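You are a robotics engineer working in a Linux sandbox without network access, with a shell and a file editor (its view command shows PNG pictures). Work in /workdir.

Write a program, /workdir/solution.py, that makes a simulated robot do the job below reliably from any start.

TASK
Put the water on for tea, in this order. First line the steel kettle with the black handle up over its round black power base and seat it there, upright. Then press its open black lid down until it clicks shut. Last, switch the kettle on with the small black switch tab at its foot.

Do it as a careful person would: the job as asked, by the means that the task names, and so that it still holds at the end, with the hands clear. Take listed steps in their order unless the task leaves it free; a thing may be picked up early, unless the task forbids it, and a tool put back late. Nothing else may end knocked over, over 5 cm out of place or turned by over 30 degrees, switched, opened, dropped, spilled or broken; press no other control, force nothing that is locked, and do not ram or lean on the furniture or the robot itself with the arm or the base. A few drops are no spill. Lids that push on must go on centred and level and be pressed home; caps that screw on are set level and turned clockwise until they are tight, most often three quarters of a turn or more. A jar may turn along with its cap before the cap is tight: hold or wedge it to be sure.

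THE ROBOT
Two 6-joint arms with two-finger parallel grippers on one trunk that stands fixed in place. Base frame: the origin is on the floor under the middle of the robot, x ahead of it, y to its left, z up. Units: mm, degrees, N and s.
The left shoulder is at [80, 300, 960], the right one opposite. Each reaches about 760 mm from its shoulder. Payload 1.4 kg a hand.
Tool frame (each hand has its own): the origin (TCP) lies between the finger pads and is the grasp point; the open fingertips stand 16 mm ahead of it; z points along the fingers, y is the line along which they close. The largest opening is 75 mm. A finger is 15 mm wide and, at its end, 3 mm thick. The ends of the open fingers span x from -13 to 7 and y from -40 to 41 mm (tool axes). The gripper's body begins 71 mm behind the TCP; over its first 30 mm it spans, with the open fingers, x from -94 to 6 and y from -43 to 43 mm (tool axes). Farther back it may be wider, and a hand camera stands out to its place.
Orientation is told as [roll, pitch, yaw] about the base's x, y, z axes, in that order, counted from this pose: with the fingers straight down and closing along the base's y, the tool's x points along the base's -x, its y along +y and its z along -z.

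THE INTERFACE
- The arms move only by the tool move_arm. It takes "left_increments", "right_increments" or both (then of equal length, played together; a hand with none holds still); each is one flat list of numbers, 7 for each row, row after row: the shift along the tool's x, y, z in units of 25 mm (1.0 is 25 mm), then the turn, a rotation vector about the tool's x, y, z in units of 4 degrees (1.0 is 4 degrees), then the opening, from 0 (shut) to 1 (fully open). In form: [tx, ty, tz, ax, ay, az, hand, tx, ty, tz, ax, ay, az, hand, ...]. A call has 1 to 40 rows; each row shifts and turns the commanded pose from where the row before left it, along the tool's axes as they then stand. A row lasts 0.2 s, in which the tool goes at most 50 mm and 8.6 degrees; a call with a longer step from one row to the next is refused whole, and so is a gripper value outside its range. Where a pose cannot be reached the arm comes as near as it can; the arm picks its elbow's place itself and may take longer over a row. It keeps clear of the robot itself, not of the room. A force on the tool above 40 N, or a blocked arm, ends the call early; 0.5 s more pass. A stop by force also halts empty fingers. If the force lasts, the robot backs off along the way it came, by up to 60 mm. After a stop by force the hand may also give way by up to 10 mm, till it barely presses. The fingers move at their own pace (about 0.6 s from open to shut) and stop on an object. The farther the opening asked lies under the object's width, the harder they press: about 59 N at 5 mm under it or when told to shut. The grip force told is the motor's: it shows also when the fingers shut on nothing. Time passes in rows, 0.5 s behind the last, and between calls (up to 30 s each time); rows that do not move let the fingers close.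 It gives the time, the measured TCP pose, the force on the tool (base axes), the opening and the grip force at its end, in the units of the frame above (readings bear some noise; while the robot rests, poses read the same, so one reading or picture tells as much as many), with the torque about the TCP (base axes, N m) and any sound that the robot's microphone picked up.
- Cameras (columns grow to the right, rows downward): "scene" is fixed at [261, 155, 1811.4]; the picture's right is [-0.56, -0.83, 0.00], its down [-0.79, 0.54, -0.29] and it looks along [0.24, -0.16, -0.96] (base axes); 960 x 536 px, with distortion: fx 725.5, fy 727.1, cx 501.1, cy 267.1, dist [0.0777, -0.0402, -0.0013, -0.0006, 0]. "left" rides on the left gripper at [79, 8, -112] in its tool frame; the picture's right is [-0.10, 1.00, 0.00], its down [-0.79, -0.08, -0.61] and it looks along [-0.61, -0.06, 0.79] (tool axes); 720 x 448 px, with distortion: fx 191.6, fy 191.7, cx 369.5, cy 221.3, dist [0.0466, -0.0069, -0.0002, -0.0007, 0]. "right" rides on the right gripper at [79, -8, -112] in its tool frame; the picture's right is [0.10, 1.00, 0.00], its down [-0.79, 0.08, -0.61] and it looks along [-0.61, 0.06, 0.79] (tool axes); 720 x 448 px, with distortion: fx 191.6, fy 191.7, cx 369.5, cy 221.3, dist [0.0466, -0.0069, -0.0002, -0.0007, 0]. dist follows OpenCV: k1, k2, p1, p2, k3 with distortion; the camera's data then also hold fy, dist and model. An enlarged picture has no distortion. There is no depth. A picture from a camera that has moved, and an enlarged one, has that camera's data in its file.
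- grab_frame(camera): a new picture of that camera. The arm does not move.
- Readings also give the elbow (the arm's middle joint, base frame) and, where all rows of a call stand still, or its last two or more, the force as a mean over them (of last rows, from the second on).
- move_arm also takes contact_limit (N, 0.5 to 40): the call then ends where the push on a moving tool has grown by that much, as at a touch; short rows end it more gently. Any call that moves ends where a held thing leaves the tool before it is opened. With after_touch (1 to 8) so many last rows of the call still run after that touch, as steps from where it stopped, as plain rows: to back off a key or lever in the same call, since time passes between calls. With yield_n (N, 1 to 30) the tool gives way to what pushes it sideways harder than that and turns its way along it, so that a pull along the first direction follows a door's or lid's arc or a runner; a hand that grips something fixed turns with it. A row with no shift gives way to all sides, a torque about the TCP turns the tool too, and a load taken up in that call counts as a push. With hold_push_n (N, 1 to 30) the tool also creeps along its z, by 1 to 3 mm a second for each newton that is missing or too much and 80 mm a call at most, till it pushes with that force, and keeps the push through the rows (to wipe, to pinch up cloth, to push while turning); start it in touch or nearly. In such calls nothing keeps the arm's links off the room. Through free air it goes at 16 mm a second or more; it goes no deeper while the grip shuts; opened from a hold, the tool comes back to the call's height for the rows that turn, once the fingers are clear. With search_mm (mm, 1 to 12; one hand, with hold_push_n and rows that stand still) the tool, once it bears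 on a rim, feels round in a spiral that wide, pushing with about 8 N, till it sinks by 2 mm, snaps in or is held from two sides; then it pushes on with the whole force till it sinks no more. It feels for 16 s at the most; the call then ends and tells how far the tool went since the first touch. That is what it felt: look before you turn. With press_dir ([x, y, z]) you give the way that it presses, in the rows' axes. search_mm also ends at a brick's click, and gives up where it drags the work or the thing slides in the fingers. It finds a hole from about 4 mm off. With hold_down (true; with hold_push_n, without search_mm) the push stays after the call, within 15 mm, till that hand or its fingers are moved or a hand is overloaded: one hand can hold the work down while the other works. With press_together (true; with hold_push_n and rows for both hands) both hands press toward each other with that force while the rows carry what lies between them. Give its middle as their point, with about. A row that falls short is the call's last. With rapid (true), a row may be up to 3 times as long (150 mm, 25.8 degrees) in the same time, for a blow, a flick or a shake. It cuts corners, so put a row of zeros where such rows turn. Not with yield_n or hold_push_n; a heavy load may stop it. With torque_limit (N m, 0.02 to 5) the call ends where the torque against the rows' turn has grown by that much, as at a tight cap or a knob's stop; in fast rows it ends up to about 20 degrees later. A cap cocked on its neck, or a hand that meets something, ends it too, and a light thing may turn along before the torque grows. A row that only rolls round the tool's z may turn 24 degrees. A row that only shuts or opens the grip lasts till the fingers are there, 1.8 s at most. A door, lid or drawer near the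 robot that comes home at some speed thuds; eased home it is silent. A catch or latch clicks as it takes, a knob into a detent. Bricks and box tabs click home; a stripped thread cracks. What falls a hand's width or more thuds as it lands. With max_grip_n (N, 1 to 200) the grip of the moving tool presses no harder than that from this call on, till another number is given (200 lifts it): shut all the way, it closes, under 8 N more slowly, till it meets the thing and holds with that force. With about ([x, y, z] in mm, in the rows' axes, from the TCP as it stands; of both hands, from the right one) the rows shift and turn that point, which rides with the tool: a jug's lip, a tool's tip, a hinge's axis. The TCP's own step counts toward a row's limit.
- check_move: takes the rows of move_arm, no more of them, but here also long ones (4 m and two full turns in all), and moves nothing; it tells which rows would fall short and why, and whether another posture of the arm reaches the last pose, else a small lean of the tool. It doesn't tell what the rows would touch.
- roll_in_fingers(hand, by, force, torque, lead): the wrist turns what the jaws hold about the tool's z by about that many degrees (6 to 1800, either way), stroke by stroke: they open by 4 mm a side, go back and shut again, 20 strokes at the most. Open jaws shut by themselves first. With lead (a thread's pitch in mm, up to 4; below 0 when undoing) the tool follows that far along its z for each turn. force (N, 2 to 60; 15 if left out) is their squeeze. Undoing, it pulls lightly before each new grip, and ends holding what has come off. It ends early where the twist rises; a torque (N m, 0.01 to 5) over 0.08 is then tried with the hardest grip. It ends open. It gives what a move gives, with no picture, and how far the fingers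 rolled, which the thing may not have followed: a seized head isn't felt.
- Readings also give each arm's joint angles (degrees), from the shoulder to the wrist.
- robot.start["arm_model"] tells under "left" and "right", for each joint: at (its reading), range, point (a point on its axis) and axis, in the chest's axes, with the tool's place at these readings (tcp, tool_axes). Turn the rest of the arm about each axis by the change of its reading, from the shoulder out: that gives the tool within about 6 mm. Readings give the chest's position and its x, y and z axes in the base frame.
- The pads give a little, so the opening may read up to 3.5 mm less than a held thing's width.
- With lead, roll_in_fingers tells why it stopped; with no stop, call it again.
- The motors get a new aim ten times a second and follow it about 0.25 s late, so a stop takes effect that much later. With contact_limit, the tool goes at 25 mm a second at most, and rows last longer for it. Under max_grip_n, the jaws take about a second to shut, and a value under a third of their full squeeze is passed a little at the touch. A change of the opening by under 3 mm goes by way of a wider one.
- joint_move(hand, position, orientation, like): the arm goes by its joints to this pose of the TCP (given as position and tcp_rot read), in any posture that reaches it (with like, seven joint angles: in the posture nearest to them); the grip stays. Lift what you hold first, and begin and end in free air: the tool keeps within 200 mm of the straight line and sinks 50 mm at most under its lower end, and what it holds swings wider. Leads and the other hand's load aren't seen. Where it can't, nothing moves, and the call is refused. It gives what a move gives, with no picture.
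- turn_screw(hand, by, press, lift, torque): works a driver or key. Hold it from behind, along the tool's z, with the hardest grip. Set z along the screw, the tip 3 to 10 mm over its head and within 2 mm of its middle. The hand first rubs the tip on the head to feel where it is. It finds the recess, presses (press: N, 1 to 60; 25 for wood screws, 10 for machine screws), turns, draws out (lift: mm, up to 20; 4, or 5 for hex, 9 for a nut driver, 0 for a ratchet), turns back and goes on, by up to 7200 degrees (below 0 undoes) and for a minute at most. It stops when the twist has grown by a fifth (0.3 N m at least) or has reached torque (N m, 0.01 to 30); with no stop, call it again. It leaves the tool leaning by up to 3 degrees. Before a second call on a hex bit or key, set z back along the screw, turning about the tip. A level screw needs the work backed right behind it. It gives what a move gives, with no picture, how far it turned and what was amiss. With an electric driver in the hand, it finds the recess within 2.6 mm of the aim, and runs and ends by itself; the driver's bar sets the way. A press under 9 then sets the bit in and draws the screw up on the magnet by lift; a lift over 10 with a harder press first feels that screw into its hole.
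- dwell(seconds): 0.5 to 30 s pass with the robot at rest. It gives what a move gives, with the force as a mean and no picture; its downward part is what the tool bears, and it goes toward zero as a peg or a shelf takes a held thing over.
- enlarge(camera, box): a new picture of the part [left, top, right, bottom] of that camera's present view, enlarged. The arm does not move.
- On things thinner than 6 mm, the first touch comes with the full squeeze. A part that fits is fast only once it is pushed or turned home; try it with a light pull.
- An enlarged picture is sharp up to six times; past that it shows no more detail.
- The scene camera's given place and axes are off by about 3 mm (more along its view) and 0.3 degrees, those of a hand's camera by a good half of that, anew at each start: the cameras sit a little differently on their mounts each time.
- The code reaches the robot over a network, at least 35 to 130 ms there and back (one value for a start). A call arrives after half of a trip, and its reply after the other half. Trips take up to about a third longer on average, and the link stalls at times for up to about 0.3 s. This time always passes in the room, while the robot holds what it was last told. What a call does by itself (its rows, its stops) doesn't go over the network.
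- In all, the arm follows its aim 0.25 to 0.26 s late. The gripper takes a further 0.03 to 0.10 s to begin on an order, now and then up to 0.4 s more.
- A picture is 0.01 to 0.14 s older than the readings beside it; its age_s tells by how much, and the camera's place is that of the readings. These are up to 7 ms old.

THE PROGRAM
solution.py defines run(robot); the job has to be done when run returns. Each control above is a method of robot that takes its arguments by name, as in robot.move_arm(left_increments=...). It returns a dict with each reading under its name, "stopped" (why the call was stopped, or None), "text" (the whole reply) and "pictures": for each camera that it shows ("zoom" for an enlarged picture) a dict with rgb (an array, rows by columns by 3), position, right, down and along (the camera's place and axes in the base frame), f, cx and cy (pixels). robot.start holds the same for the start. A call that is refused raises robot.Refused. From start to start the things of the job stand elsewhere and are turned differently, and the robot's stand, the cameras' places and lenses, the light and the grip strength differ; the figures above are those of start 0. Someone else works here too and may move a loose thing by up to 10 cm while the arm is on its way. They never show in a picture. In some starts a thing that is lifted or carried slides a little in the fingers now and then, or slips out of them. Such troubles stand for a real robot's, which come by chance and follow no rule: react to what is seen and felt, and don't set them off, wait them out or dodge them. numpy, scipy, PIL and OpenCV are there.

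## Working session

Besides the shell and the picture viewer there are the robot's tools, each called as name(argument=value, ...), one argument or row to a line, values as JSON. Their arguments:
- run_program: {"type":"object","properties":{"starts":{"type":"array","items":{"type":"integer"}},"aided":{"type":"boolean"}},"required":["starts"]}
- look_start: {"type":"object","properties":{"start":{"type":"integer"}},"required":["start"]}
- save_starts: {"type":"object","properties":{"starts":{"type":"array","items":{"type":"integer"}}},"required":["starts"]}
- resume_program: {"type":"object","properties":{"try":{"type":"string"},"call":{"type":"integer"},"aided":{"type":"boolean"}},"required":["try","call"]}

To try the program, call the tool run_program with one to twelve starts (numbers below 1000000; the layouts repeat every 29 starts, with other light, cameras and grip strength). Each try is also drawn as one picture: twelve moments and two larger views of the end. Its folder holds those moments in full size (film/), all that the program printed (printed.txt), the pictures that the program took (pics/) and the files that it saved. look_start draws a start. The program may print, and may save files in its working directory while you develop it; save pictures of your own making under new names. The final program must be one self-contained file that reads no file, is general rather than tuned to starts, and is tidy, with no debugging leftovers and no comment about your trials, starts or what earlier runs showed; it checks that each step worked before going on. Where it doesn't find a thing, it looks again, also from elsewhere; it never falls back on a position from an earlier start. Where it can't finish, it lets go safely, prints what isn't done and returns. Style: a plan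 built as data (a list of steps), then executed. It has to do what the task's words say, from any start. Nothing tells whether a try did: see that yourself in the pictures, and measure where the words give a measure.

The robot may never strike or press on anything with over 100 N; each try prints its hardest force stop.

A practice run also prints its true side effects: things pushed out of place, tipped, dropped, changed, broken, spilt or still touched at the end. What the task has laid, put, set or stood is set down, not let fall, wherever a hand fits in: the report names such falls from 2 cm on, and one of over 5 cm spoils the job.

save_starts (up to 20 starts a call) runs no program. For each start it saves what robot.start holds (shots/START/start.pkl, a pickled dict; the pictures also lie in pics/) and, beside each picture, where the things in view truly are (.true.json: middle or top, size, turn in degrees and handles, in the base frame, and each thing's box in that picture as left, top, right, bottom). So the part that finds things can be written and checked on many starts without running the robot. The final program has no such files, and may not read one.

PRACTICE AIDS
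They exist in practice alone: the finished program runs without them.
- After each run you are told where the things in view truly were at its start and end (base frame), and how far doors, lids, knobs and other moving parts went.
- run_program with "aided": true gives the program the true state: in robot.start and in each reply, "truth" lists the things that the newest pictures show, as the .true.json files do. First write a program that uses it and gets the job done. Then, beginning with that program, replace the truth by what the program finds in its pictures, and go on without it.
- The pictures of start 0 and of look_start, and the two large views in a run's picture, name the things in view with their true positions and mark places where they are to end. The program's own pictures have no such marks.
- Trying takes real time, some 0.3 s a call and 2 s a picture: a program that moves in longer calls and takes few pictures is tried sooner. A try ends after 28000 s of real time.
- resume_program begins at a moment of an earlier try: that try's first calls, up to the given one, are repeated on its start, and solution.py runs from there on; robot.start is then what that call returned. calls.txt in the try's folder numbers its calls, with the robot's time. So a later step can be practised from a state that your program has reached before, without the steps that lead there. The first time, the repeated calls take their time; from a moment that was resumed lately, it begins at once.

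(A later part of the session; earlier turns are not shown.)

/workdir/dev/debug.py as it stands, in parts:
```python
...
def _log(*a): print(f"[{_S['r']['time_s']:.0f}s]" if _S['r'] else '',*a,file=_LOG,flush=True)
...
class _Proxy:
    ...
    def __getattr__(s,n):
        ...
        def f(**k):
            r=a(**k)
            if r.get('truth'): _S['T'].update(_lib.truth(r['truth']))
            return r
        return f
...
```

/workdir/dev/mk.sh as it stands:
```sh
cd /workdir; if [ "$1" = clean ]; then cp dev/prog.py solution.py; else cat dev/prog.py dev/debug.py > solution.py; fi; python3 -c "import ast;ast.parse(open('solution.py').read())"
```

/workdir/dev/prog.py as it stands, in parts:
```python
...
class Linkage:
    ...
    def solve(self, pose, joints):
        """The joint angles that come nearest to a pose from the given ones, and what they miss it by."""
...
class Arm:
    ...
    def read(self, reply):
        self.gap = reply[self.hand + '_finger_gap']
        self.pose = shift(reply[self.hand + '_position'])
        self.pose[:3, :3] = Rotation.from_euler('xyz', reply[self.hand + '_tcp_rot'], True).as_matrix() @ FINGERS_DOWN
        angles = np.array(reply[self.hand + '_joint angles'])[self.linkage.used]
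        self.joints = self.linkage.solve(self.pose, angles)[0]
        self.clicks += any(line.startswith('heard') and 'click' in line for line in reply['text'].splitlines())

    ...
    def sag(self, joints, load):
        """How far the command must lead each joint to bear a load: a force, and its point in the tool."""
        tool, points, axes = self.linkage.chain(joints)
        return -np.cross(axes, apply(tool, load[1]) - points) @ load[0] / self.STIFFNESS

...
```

```bash
cd /workdir; cat runs/022*/log.txt
```

```text
[0s] survey  K142/0.98 B56/0.62 | true h -0 tilt 0.1 off [-202.  -181.6] lid 82 | est h -0 tilt 0.1/0.0 off [-200.7 -180.6]
[17s] survey  B56/0.62 | true h -0 tilt 0.1 off [-202.  -181.6] lid 82 | est h -1 tilt 0.1/0.0 off [-200.7 -180.5]
[20s] approach_handle   | true h -0 tilt 0.1 off [-202.  -181.6] lid 82 | est h -1 tilt 0.1/0.0 off [-200.7 -180.5] grasp [0] q [ 72.  30. 111. -19. 160. 110.]
[24s] close_in  K105/0.85 K99/0.87 | true h -0 tilt 0.1 off [-202.  -181.6] lid 82 | est h -1 tilt 0.1/0.0 off [-200.7 -180.5] | hand [132.7 -39.4 191.9]
[26s] close_in  K100/0.85 | true h -0 tilt 0.1 off [-202.  -181.6] lid 82 | est h -1 tilt 0.1/0.0 off [-200.7 -180.5] | hand [110.  -14.5 183.4]
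[28s] close_in  K95/0.85 | true h -0 tilt 0.1 off [-202.  -181.6] lid 82 | est h -1 tilt 0.1/0.0 off [-200.7 -180.5] | hand [ 96.2  -1.3 180. ]
[30s] take_handle  K95/0.81 | true h -0 tilt 0.3 off [-203.6 -182.8] lid 82 | est h -1 tilt 0.1/0.0 off [-200.7 -180.5] | hand [ 92.1  -3.6 180.8] slid [-0.3  1.3 -1.4] gap 25.3 bias [-0.1  0.2 -0.3  0.  -0.1 -0. ]
[32s] lift_kettle   | true h 8 tilt 1.5 off [-203.8 -177.8] lid 82 | est h 11 tilt 1.6/0.0 off [-200.9 -174. ] | hand [ 90.   -5.2 190.3] slid [-0.3  1.3 -1.4] gap 25.4 bias [-0.1  0.2 -0.3  0.  -0.1 -0. ]
[32s] watch False K94/0.80 K102/0.94 B54/0.60 | true h 9 tilt 1.4 off [-203.8 -178. ] lid 82 | est h 10 tilt 1.6/0.0 off [-202.9 -176.8] | hand [ 92.1  -3.2 179.1] slid [-0.9  2.  -1.5] gap 25.4 bias [-0.1  0.2 -0.3  0.  -0.1 -0. ]
[34s] watch False K96/0.81 K97/0.96 B50/0.56 | true h 46 tilt 0.6 off [-203.4 -176.4] lid 82 | est h 48 tilt 0.5/0.0 off [-203.  -175.3] | hand [ 91.8  -3.5 180.9] slid [-0.7  1.9 -1.5] gap 25.4 bias [-0.1  0.6 -0.3 -0.1 -0.3  0.5]
[36s] watch False K94/0.80 K93/1.00 B53/0.59 | true h 48 tilt 1.3 off [-168.1 -145.3] lid 82 | est h 49 tilt 1.3/0.0 off [-167.8 -144.6] | hand [ 92.4  -3.2 180.8] slid [-0.7  2.  -1.4] gap 25.4 bias [ 0.2  0.3  0.1  0.7 -0.7  1.4]
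[37s] watch False K93/0.79 K85/1.00 B31/0.42 | true h 47 tilt 1.2 off [-139.  -124.7] lid 82 | est h 48 tilt 1.1/0.0 off [-138.7 -124.4] | hand [ 92.9  -3.  181.5] slid [-0.6  2.1 -1.4] gap 25.4 bias [ 0.2  0.1  0.5  1.8 -0.8  1.8]
[39s] watch False K95/0.81 K77/0.99 B36/0.55 | true h 43 tilt 0.5 off [-114.9 -104.9] lid 82 | est h 45 tilt 0.3/0.0 off [-115.6 -105.4] | hand [ 92.9  -2.5 181.5] slid [-0.6  2.  -1.5] gap 25.4 bias [ 0.1 -0.3  0.6  1.9 -1.2  1.6]
[40s] watch False K94/0.80 K76/0.95 B29/0.52 | true h 44 tilt 0.7 off [-89.  -86.4] lid 82 | est h 46 tilt 0.6/0.0 off [-90.  -86.9] | hand [ 92.7  -2.9 180.9] slid [-0.6  2.  -1.4] gap 25.4 bias [ 0.1 -0.3  0.6  2.6 -0.7  1.6]
[42s] watch False K94/0.81 K77/0.94 | true h 44 tilt 0.7 off [-66.7 -61.3] lid 82 | est h 45 tilt 0.4/0.0 off [-67.9 -62.1] | hand [ 92.8  -2.6 180.8] slid [-0.6  2.1 -1.5] gap 25.4 bias [ 0.2  0.1  0.4  2.9 -0.7  1.6]
[43s] watch False K94/0.81 K85/0.91 | true h 53 tilt 1.3 off [-42.  -43.6] lid 82 | est h 54 tilt 2.0/0.0 off [-39.9 -44.3] | hand [ 93.6  -2.4 180.9] slid [-0.7  2.  -1.5] gap 25.4 bias [ 0.1  0.8  0.5  2.9 -0.6  1.5]
[45s] watch True K96/0.83 K104/0.91 B20/0.95 | true h 37 tilt 1.8 off [-26.4 -19.4] lid 82 | est h 34 tilt 1.5/0.2 off [-24.4 -18.4] | hand [ 93.1  -2.2 180.7] slid [-0.7  2.2 -1.5] gap 25.4 bias [ 0.   1.   0.4  1.8 -0.6  1.4]
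[46s] watch True K95/0.82 K106/0.83 B21/0.84 | true h 52 tilt 0.8 off [ 1.6 -4.1] lid 82 | est h 49 tilt 1.2/0.4 off [ 3.7 -3.3] | hand [ 92.8  -2.5 180.9] slid [-0.7  2.2 -1.5] gap 25.4 bias [ 0.1  1.   0.5  2.7 -0.1  1.4]
[48s] watch True K96/0.82 K105/0.83 B36/0.86 | true h 39 tilt 1.8 off [-6.8 -0.1] lid 82 | est h 37 tilt 1.7/0.4 off [-5.4  0.7] | hand [ 92.3  -2.9 181. ] slid [-0.7  2.2 -1.3] gap 25.4 bias [ 0.1  1.   0.4  1.6 -0.5  1.2]
[49s] watch True K95/0.81 K104/0.79 B17/0.77 | true h 60 tilt 2.5 off [ 8.1 -3.5] lid 82 | est h 57 tilt 2.5/0.3 off [ 9.3 -3.3] | hand [ 93.1  -3.  181.3] slid [-0.6  2.2 -1.4] gap 25.4 bias [ 0.   1.2  0.6  3.5 -0.5  1.4]
[50s] watch True K96/0.82 K106/0.85 B35/0.90 | true h 31 tilt 2.2 off [-9.2  0.5] lid 82 | est h 28 tilt 2.2/0.4 off [-7.6  1.6] | hand [ 91.3  -3.3 180.8] slid [-0.6  2.2 -1.3] gap 25.4 bias [ 0.   0.9  0.6  2.  -0.5  1.2]
[52s] watch True K96/0.82 K107/0.86 B37/0.88 | true h 41 tilt 0.2 off [-7.4  2. ] lid 82 | est h 40 tilt 0.5/0.5 off [-5.3  3.2] | hand [ 92.2  -3.  181. ] slid [-0.6  2.1 -1.3] gap 25.4 bias [ 0.   0.5  0.5  2.8 -0.5  1.5]
[53s] watch True K96/0.82 K109/0.84 B37/0.90 | true h 44 tilt 1.4 off [-6.5 -1.4] lid 82 | est h 41 tilt 1.2/0.5 off [-4.3 -0.6] | hand [ 91.8  -3.  180.3] slid [-0.7  2.1 -1.3] gap 25.4 bias [ 0.   0.9  0.5  1.6 -0.6  1.2]
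[55s] watch True K94/0.81 K106/0.80 B16/0.73 | true h 59 tilt 2.3 off [ 6.3 -4.7] lid 82 | est h 57 tilt 2.2/0.3 off [ 7.6 -3.9] | hand [ 92.3  -3.1 180.4] slid [-0.7  2.1 -1.3] gap 25.4 bias [-0.1  1.1  0.6  3.4 -0.6  1.4]
[56s] watch True K95/0.82 K102/0.82 B32/0.86 | true h 30 tilt 2.3 off [-10.8   1. ] lid 82 | est h 27 tilt 2.3/0.2 off [-9.3  1.4] | hand [ 92.2  -2.4 180.9] slid [-0.7  2.2 -1.3] gap 25.4 bias [-0.1  0.9  0.6  1.5 -0.6  1.3]
[58s] watch True K95/0.82 K105/0.85 B37/0.86 | true h 44 tilt 0.4 off [-6.9  2.6] lid 82 | est h 42 tilt 0.7/0.4 off [-5.4  4. ] | hand [ 93.1  -2.4 181.3] slid [-0.7  2.2 -1.4] gap 25.4 bias [-0.1  0.6  0.4  2.7 -0.9  1.3]
[59s] watch True K96/0.82 K105/0.83 B28/0.85 | true h 49 tilt 0.6 off [-4.6 -2.1] lid 82 | est h 45 tilt 0.5/0.5 off [-3.1 -1.3] | hand [ 92.8  -2.7 180.9] slid [-0.7  2.1 -1.4] gap 25.4 bias [-0.1  1.1  0.5  1.5 -0.5  1.1]
[61s] watch True K96/0.81 K105/0.81 B24/0.86 | true h 41 tilt 0.7 off [ 3.1 -4. ] lid 82 | est h 39 tilt 0.9/0.4 off [ 4.8 -3.7] | hand [ 91.9  -3.2 180.8] slid [-0.6  2.2 -1.3] gap 25.4 bias [-0.1  1.   0.5  2.6 -0.5  1.1]
[62s] watch True K96/0.82 K111/0.86 B34/0.83 | true h 30 tilt 1.4 off [-5.5 -0.1] lid 82 | est h 27 tilt 1.4/0.4 off [-3.8  0.8] | hand [ 92.2  -3.2 181.1] slid [-0.6  2.2 -1.3] gap 25.4 bias [-0.1  1.   0.5  1.7 -0.7  1.1]
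[64s] watch True K96/0.82 K105/0.83 B27/0.87 | true h 40 tilt 1.1 off [ 2.  -2.2] lid 82 | est h 37 tilt 1.0/0.7 off [ 4.2 -2. ] | hand [ 92.  -3. 181.] slid [-0.6  2.2 -1.3] gap 25.4 bias [-0.1  1.   0.5  2.8 -0.5  1.1]
[65s] watch True K96/0.82 K109/0.85 B30/0.83 | true h 26 tilt 2.1 off [-8.1  1.4] lid 82 | est h 23 tilt 1.9/0.4 off [-7.7  1.8] | hand [ 91.9  -3.2 180.9] slid [-0.6  2.2 -1.3] gap 25.4 bias [-0.1  1.   0.2  1.7 -0.5  1.1]
[66s] watch True K96/0.82 K105/0.81 B20/0.83 | true h 44 tilt 2.3 off [ 8.6 -3.7] lid 82 | est h 41 tilt 2.2/0.5 off [10.3 -3.2] | hand [ 92.2  -3.1 180.9] slid [-0.6  2.2 -1.3] gap 25.4 bias [-0.1  1.2  0.6  3.3 -0.5  1.4]
[68s] watch True K96/0.83 K105/0.84 B33/0.85 | true h 18 tilt 1.6 off [-6.6  2.1] lid 82 | est h 16 tilt 1.6/0.2 off [-5.4  2.9] | hand [ 92.5  -2.7 180.7] slid [-0.7  2.2 -1.4] gap 25.4 bias [-0.2  1.   0.5  2.1 -0.7  1.3]
[69s] watch True K97/0.83 K106/0.84 B36/0.84 | true h 31 tilt 1.0 off [2.5 0.3] lid 82 | est h 29 tilt 1.0/0.7 off [4.6 1.1] | hand [ 91.8  -3.5 180.6] slid [-0.7  2.3 -1.3] gap 25.4 bias [-0.1  0.9  0.5  3.3 -0.3  1.4]
[71s] watch True K97/0.83 K109/0.84 B33/0.85 | true h 18 tilt 1.5 off [-6.5  2.5] lid 82 | est h 16 tilt 1.6/0.1 off [-5.4  3. ] | hand [ 91.9  -3.1 180.4] slid [-0.8  2.2 -1.4] gap 25.4 bias [-0.1  0.3  0.3  2.4 -0.4  1.4]
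[78s] set_down   | true h 16 tilt 0.1 off [-2.2  3.5] lid 82 | est h 7 tilt 1.3/0.1 off [-6.   1.8] | hand [ 91.9  -3.1 180.5]
[80s] leave_handle  K93/0.83 | true h 16 tilt 0.1 off [-2.2  3.5] lid 82 | est h 7 tilt 1.3/0.1 off [-6.   1.8] | hand [163.9 -64.8 198.1]
[80s] is_seated True K100/0.83 K127/0.91 B43/0.98 | true h 16 tilt 0.1 off [-2.2  3.5] lid 82 | est h 14 tilt 0.1/0.6 off [0.3 4.1] | hand [163.4 -64.2 204.5]
[88s] look_at_lid  K116/0.87 K123/0.87 | true h 16 tilt 0.1 off [-2.2  3.5] lid 82 | est h 14 tilt 0.1/0.6 off [0.3 4.1] | hand [166.2  10.  279.2]
[94s] close_in  K126/0.86 K125/0.86 | true h 16 tilt 0.1 off [-2.2  3.5] lid 82 | est h 14 tilt 0.1/0.6 off [0.3 4.1] | hand [125.9  -7.6 284.2]
[104s]   reply ['stopped in row 3 (left hand): the arm was blocked (hand on something outside); the commanded pose is now the measured one']
[104s] press TROUBLE the arm was stopped: stopped in row 3 (left hand): the arm was blocked (hand on something outside); the commanded pose is now the measured one  | true h 16 tilt 0.1 off [-2.2  3.5] lid -0 | est h 14 tilt 0.1/0.6 off [0.3 4.1] | hand [-14.2  -3.8 237.8]
[104s] shut_lid TROUBLE the arm was stopped: stopped in row 3 (left hand): the arm was blocked (hand on something outside); the commanded pose is now the measured one  | true h 16 tilt 0.1 off [-2.2  3.5] lid -0 | est h 14 tilt 0.1/0.6 off [0.3 4.1] | hand [-14.2  -3.8 237.8]
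[106s] let_go   | true h 16 tilt 0.1 off [-2.2  3.5] lid -0 | est h 14 tilt 0.1/0.6 off [0.3 4.1] | hand [ 56.1 -45.7 282.1]
[110s] look_at_lid  K127/0.88 K114/0.79 | true h 16 tilt 0.1 off [-2.2  3.5] lid -0 | est h 14 tilt 0.1/0.6 off [0.3 4.1] | hand [166.4  -7.6 302.7]
[114s] close_in  K125/0.86 | true h 16 tilt 0.1 off [-2.2  3.5] lid -0 | est h 14 tilt 0.1/0.6 off [0.3 4.1] | hand [126.   -8.  288.4]
[124s]   reply ['stopped in row 4 (left hand): the arm was blocked (hand on something outside); the commanded pose is now the measured one']
[124s] press TROUBLE the arm was stopped: stopped in row 4 (left hand): the arm was blocked (hand on something outside); the commanded pose is now the measured one  | true h 16 tilt 0.1 off [-2.2  3.5] lid -0 | est h 14 tilt 0.1/0.6 off [0.3 4.1] | hand [-13.9  -1.8 238.9]
[124s] shut_lid TROUBLE the arm was stopped: stopped in row 4 (left hand): the arm was blocked (hand on something outside); the commanded pose is now the measured one  | true h 16 tilt 0.1 off [-2.2  3.5] lid -0 | est h 14 tilt 0.1/0.6 off [0.3 4.1] | hand [-13.9  -1.8 238.9]
[126s] let_go   | true h 16 tilt 0.1 off [-2.2  3.5] lid -0 | est h 14 tilt 0.1/0.6 off [0.3 4.1] | hand [ 57.3 -43.7 279.7]
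[131s] look_at_lid  K129/0.90 K115/0.79 | true h 16 tilt 0.1 off [-2.2  3.5] lid -0 | est h 14 tilt 0.1/0.6 off [0.3 4.1] | hand [168.   -9.4 298.6]
[134s] close_in  K126/0.86 | true h 16 tilt 0.1 off [-2.2  3.5] lid -0 | est h 14 tilt 0.1/0.6 off [0.3 4.1] | hand [126.5  -8.7 286.7]
[144s]   reply ['stopped in row 4 (left hand): the arm was blocked (hand on something outside); the commanded pose is now the measured one']
[144s] press TROUBLE the arm was stopped: stopped in row 4 (left hand): the arm was blocked (hand on something outside); the commanded pose is now the measured one  | true h 16 tilt 0.1 off [-2.2  3.5] lid -0 | est h 14 tilt 0.1/0.6 off [0.3 4.1] | hand [-13.2  -2.3 240.3]
[144s] shut_lid TROUBLE the arm was stopped: stopped in row 4 (left hand): the arm was blocked (hand on something outside); the commanded pose is now the measured one  | true h 16 tilt 0.1 off [-2.2  3.5] lid -0 | est h 14 tilt 0.1/0.6 off [0.3 4.1] | hand [-13.2  -2.3 240.3]
[146s] let_go   | true h 16 tilt 0.1 off [-2.2  3.5] lid -0 | est h 14 tilt 0.1/0.6 off [0.3 4.1] | hand [ 57.5 -44.2 282.1]
[146s] real 269 cpu 31
```

View /workdir/runs/022_start1/film.png

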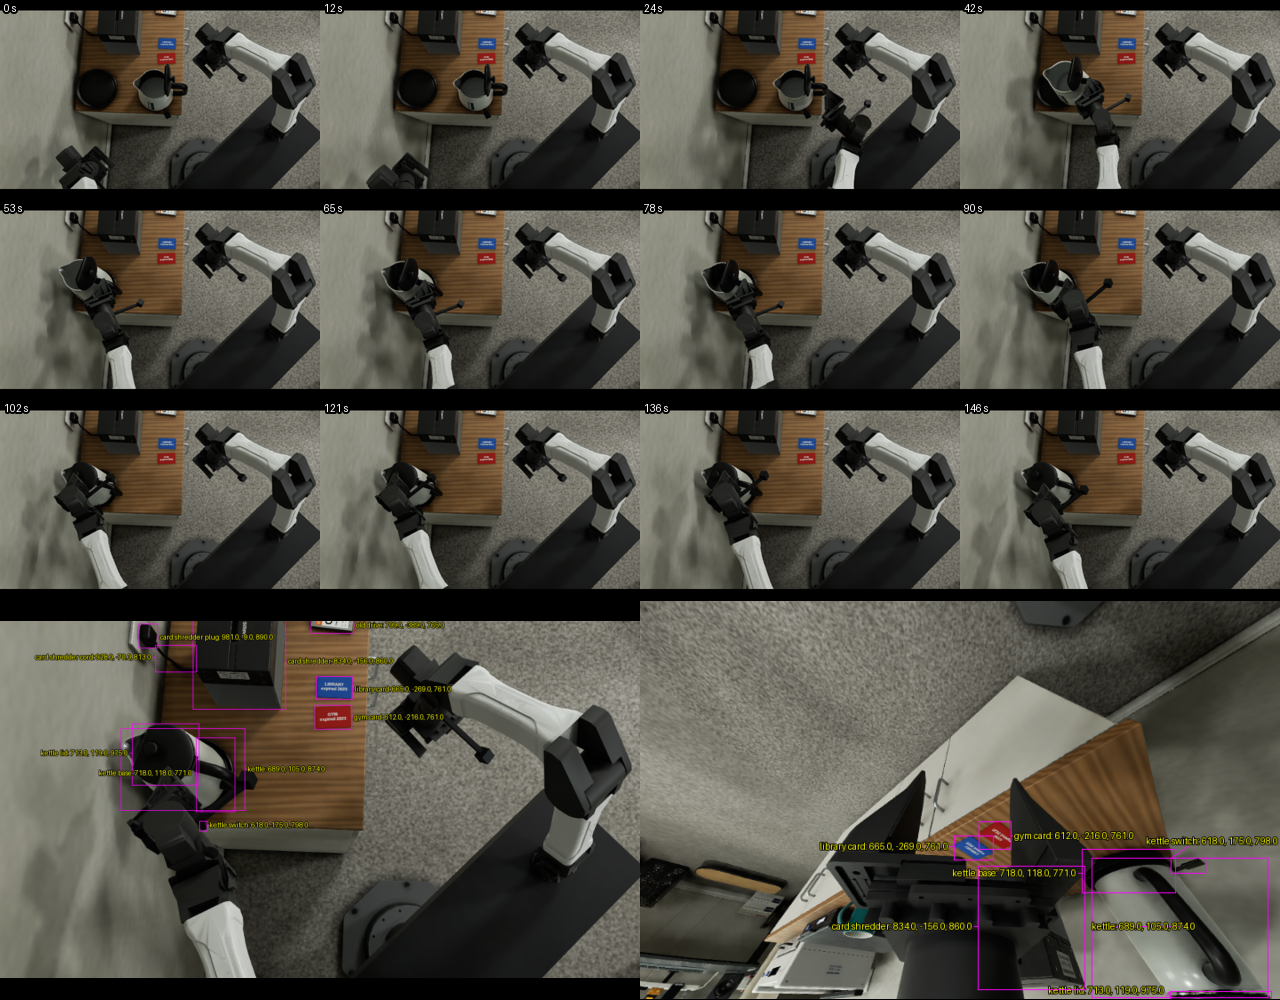

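```bash
cd /workdir; cat >> dev/debug.py <<'E'
_JL=open('joints.txt','w')
def _jw(name):
    f=getattr(Arm,name)
    def w(a,command,x):
        before=a.joints.copy(); aim=a.linkage.solve(command,a.joints)[0]
        try: f(a,command,x)
        finally: print(name[5],_S['r']['time_s'],round(a.load[0][2],1),*np.r_[before,aim,a.joints,a.sag(a.joints,a.load),a.bias].round(3),file=_JL,flush=True)
    setattr(Arm,name,w)
_jw('send_line'); _jw('send_joints')
E
python3 - <<'E'
d=open('/workdir/dev/debug.py').read()
d=d.replace("            r=a(**k)\n","            r=a(**k)\n            if 'heard' in r['text']: _log('  picture reply',r['text'])\n")
open('/workdir/dev/debug.py','w').write(d)
E
sh dev/mk.sh; sed -n 120,140p runs/022*/calls.txt | tr '\n' ';'; ls runs/022*/ runs/022*/pics | head -20
```

```text
120 86.8 s joint_move;121 87.8 s joint_move;122 87.8 s grab_frame;123 89.8 s move_arm;124 90.5 s move_arm;125 91.3 s move_arm;126 91.4 s grab_frame;127 92.3 s move_arm;128 93.1 s move_arm;129 93.9 s move_arm;130 94.0 s grab_frame;131 96.3 s move_arm;132 97.5 s move_arm;133 98.5 s move_arm;134 100.8 s move_arm;135 102.2 s move_arm;136 103.9 s move_arm;137 104.7 s joint_move;138 106.1 s move_arm;139 107.8 s move_arm;140 108.6 s joint_move;runs/022_start1/:
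calls.txt
film
film.png
log.txt
pics
printed.txt
solution.py

runs/022_start1/pics:
000_left.json
000_left.png
000_right.json
000_right.png
000_scene.json
000_scene.png
001_scene.json
001_scene.png
009_scene.json
009_scene.png
```

run_program(
  starts=[12,18],
  aided=true,
)

```text
start 12: the program ran to its end; ended at 216 s after 271 calls; force stops 0; side effects: none; picture: runs/023_start12/film.png
truly, at the start (base frame, mm): kettle middle [507.0, 47.0, 858.0], turned -147.0 degrees; kettle base top [726.0, 223.0, 777.0], turned 121.0 degrees; kettle lid middle [489.0, 34.0, 1016.0], turned to 81.8 degrees (shut 0.0, open 82.0); kettle switch middle [434.0, 114.0, 782.0], turned to 0.0 degrees (shut 0.0, open 14.0); gym card middle [669.0, -132.0, 761.0], turned -130.0 degrees; kettle base middle [726.0, 223.0, 771.0], turned -149.0 degrees; library card middle [722.0, -185.0, 761.0], turned -135.0 degrees; old drive middle [799.0, -247.0, 765.0], turned -50.0 degrees
truly, at the end (base frame, mm): kettle middle [702.0, 204.0, 874.0], turned -140.0 degrees; kettle lid middle [724.0, 222.0, 975.0], turned to -0.0 degrees (shut 0.0, open 82.0); kettle switch middle [622.0, 263.0, 798.0], turned to 0.0 degrees (shut 0.0, open 14.0); kettle base middle [727.0, 223.0, 771.0], turned -149.0 degrees; gym card middle [669.0, -132.0, 761.0], turned -130.0 degrees; library card middle [722.0, -185.0, 761.0], turned -135.0 degrees; card shredder middle [834.0, -14.0, 860.0], turned -45.0 degrees; old drive middle [799.0, -247.0, 765.0], turned -50.0 degrees
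truly, parts that move: kettle lid turns from 0 (shut) to 82 (open) degrees: 81.8 at the start, -0 to 82 on the way, -0 at the end; kettle switch turns from 0 (shut) to 14 (open) degrees: 0 at the start, 0 to 0 on the way, 0 at the end; card shredder power button slides from 0 (shut) to 2 (open) mm: -0 at the start, -0 to -0 on the way, -0 at the end
While trying to seat the kettle on its base: the base is not under the kettle.
While trying to seat the kettle on its base: the base is not under the kettle.
While trying to seat the kettle on its base: the base is not under the kettle.
While trying to switch the kettle on: the hand does not see the kettle where it was.
While trying to switch the kettle on: the hand does not see the kettle where it was.
While trying to switch the kettle on: the hand does not see the kettle where it was.
Not done: switch the kettle on.

start 18: the program ran to its end; ended at 119 s after 149 calls; force stops 0; side effects: none; picture: runs/023_start18/film.png
truly, at the start (base frame, mm): kettle middle [519.0, -54.0, 858.0], turned 130.0 degrees; kettle base top [701.0, 134.0, 777.0], turned 137.0 degrees; kettle lid middle [505.0, -38.0, 1016.0], turned to 81.8 degrees (shut 0.0, open 82.0); kettle switch middle [578.0, 26.0, 782.0], turned to 0.0 degrees (shut 0.0, open 14.0); gym card middle [664.0, -197.0, 761.0], turned -130.0 degrees; library card middle [717.0, -250.0, 761.0], turned -135.0 degrees; kettle base middle [701.0, 134.0, 771.0], turned -134.0 degrees; old drive middle [799.0, -318.0, 765.0], turned -50.0 degrees; card shredder power button middle [822.0, -182.0, 930.0], slid to -0.0 (shut 0.0, open 2.0)
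truly, at the end (base frame, mm): kettle middle [673.0, 117.0, 874.0], turned -148.0 degrees; kettle base top [701.0, 134.0, 777.0], turned 137.0 degrees; kettle lid middle [697.0, 131.0, 975.0], turned to -0.0 degrees (shut 0.0, open 82.0); kettle switch middle [602.0, 185.0, 789.0], turned to 14.0 degrees (shut 0.0, open 14.0); gym card middle [664.0, -197.0, 761.0], turned -130.0 degrees; kettle base middle [701.0, 134.0, 771.0], turned -133.0 degrees; library card middle [717.0, -250.0, 761.0], turned -135.0 degrees; old drive middle [799.0, -318.0, 765.0], turned -50.0 degrees; card shredder middle [834.0, -85.0, 860.0], turned -45.0 degrees; card shredder power button middle [822.0, -182.0, 930.0], slid to -0.0 (shut 0.0, open 2.0)
truly, parts that move: kettle lid turns from 0 (shut) to 82 (open) degrees: 81.8 at the start, -0 to 81.9 on the way, -0 at the end; kettle switch turns from 0 (shut) to 14 (open) degrees: 0 at the start, 0 to 14 on the way, 14 at the end; card shredder power button slides from 0 (shut) to 2 (open) mm: -0 at the start, -0 to -0 on the way, -0 at the end
The kettle is on its base, shut and switched on.
```

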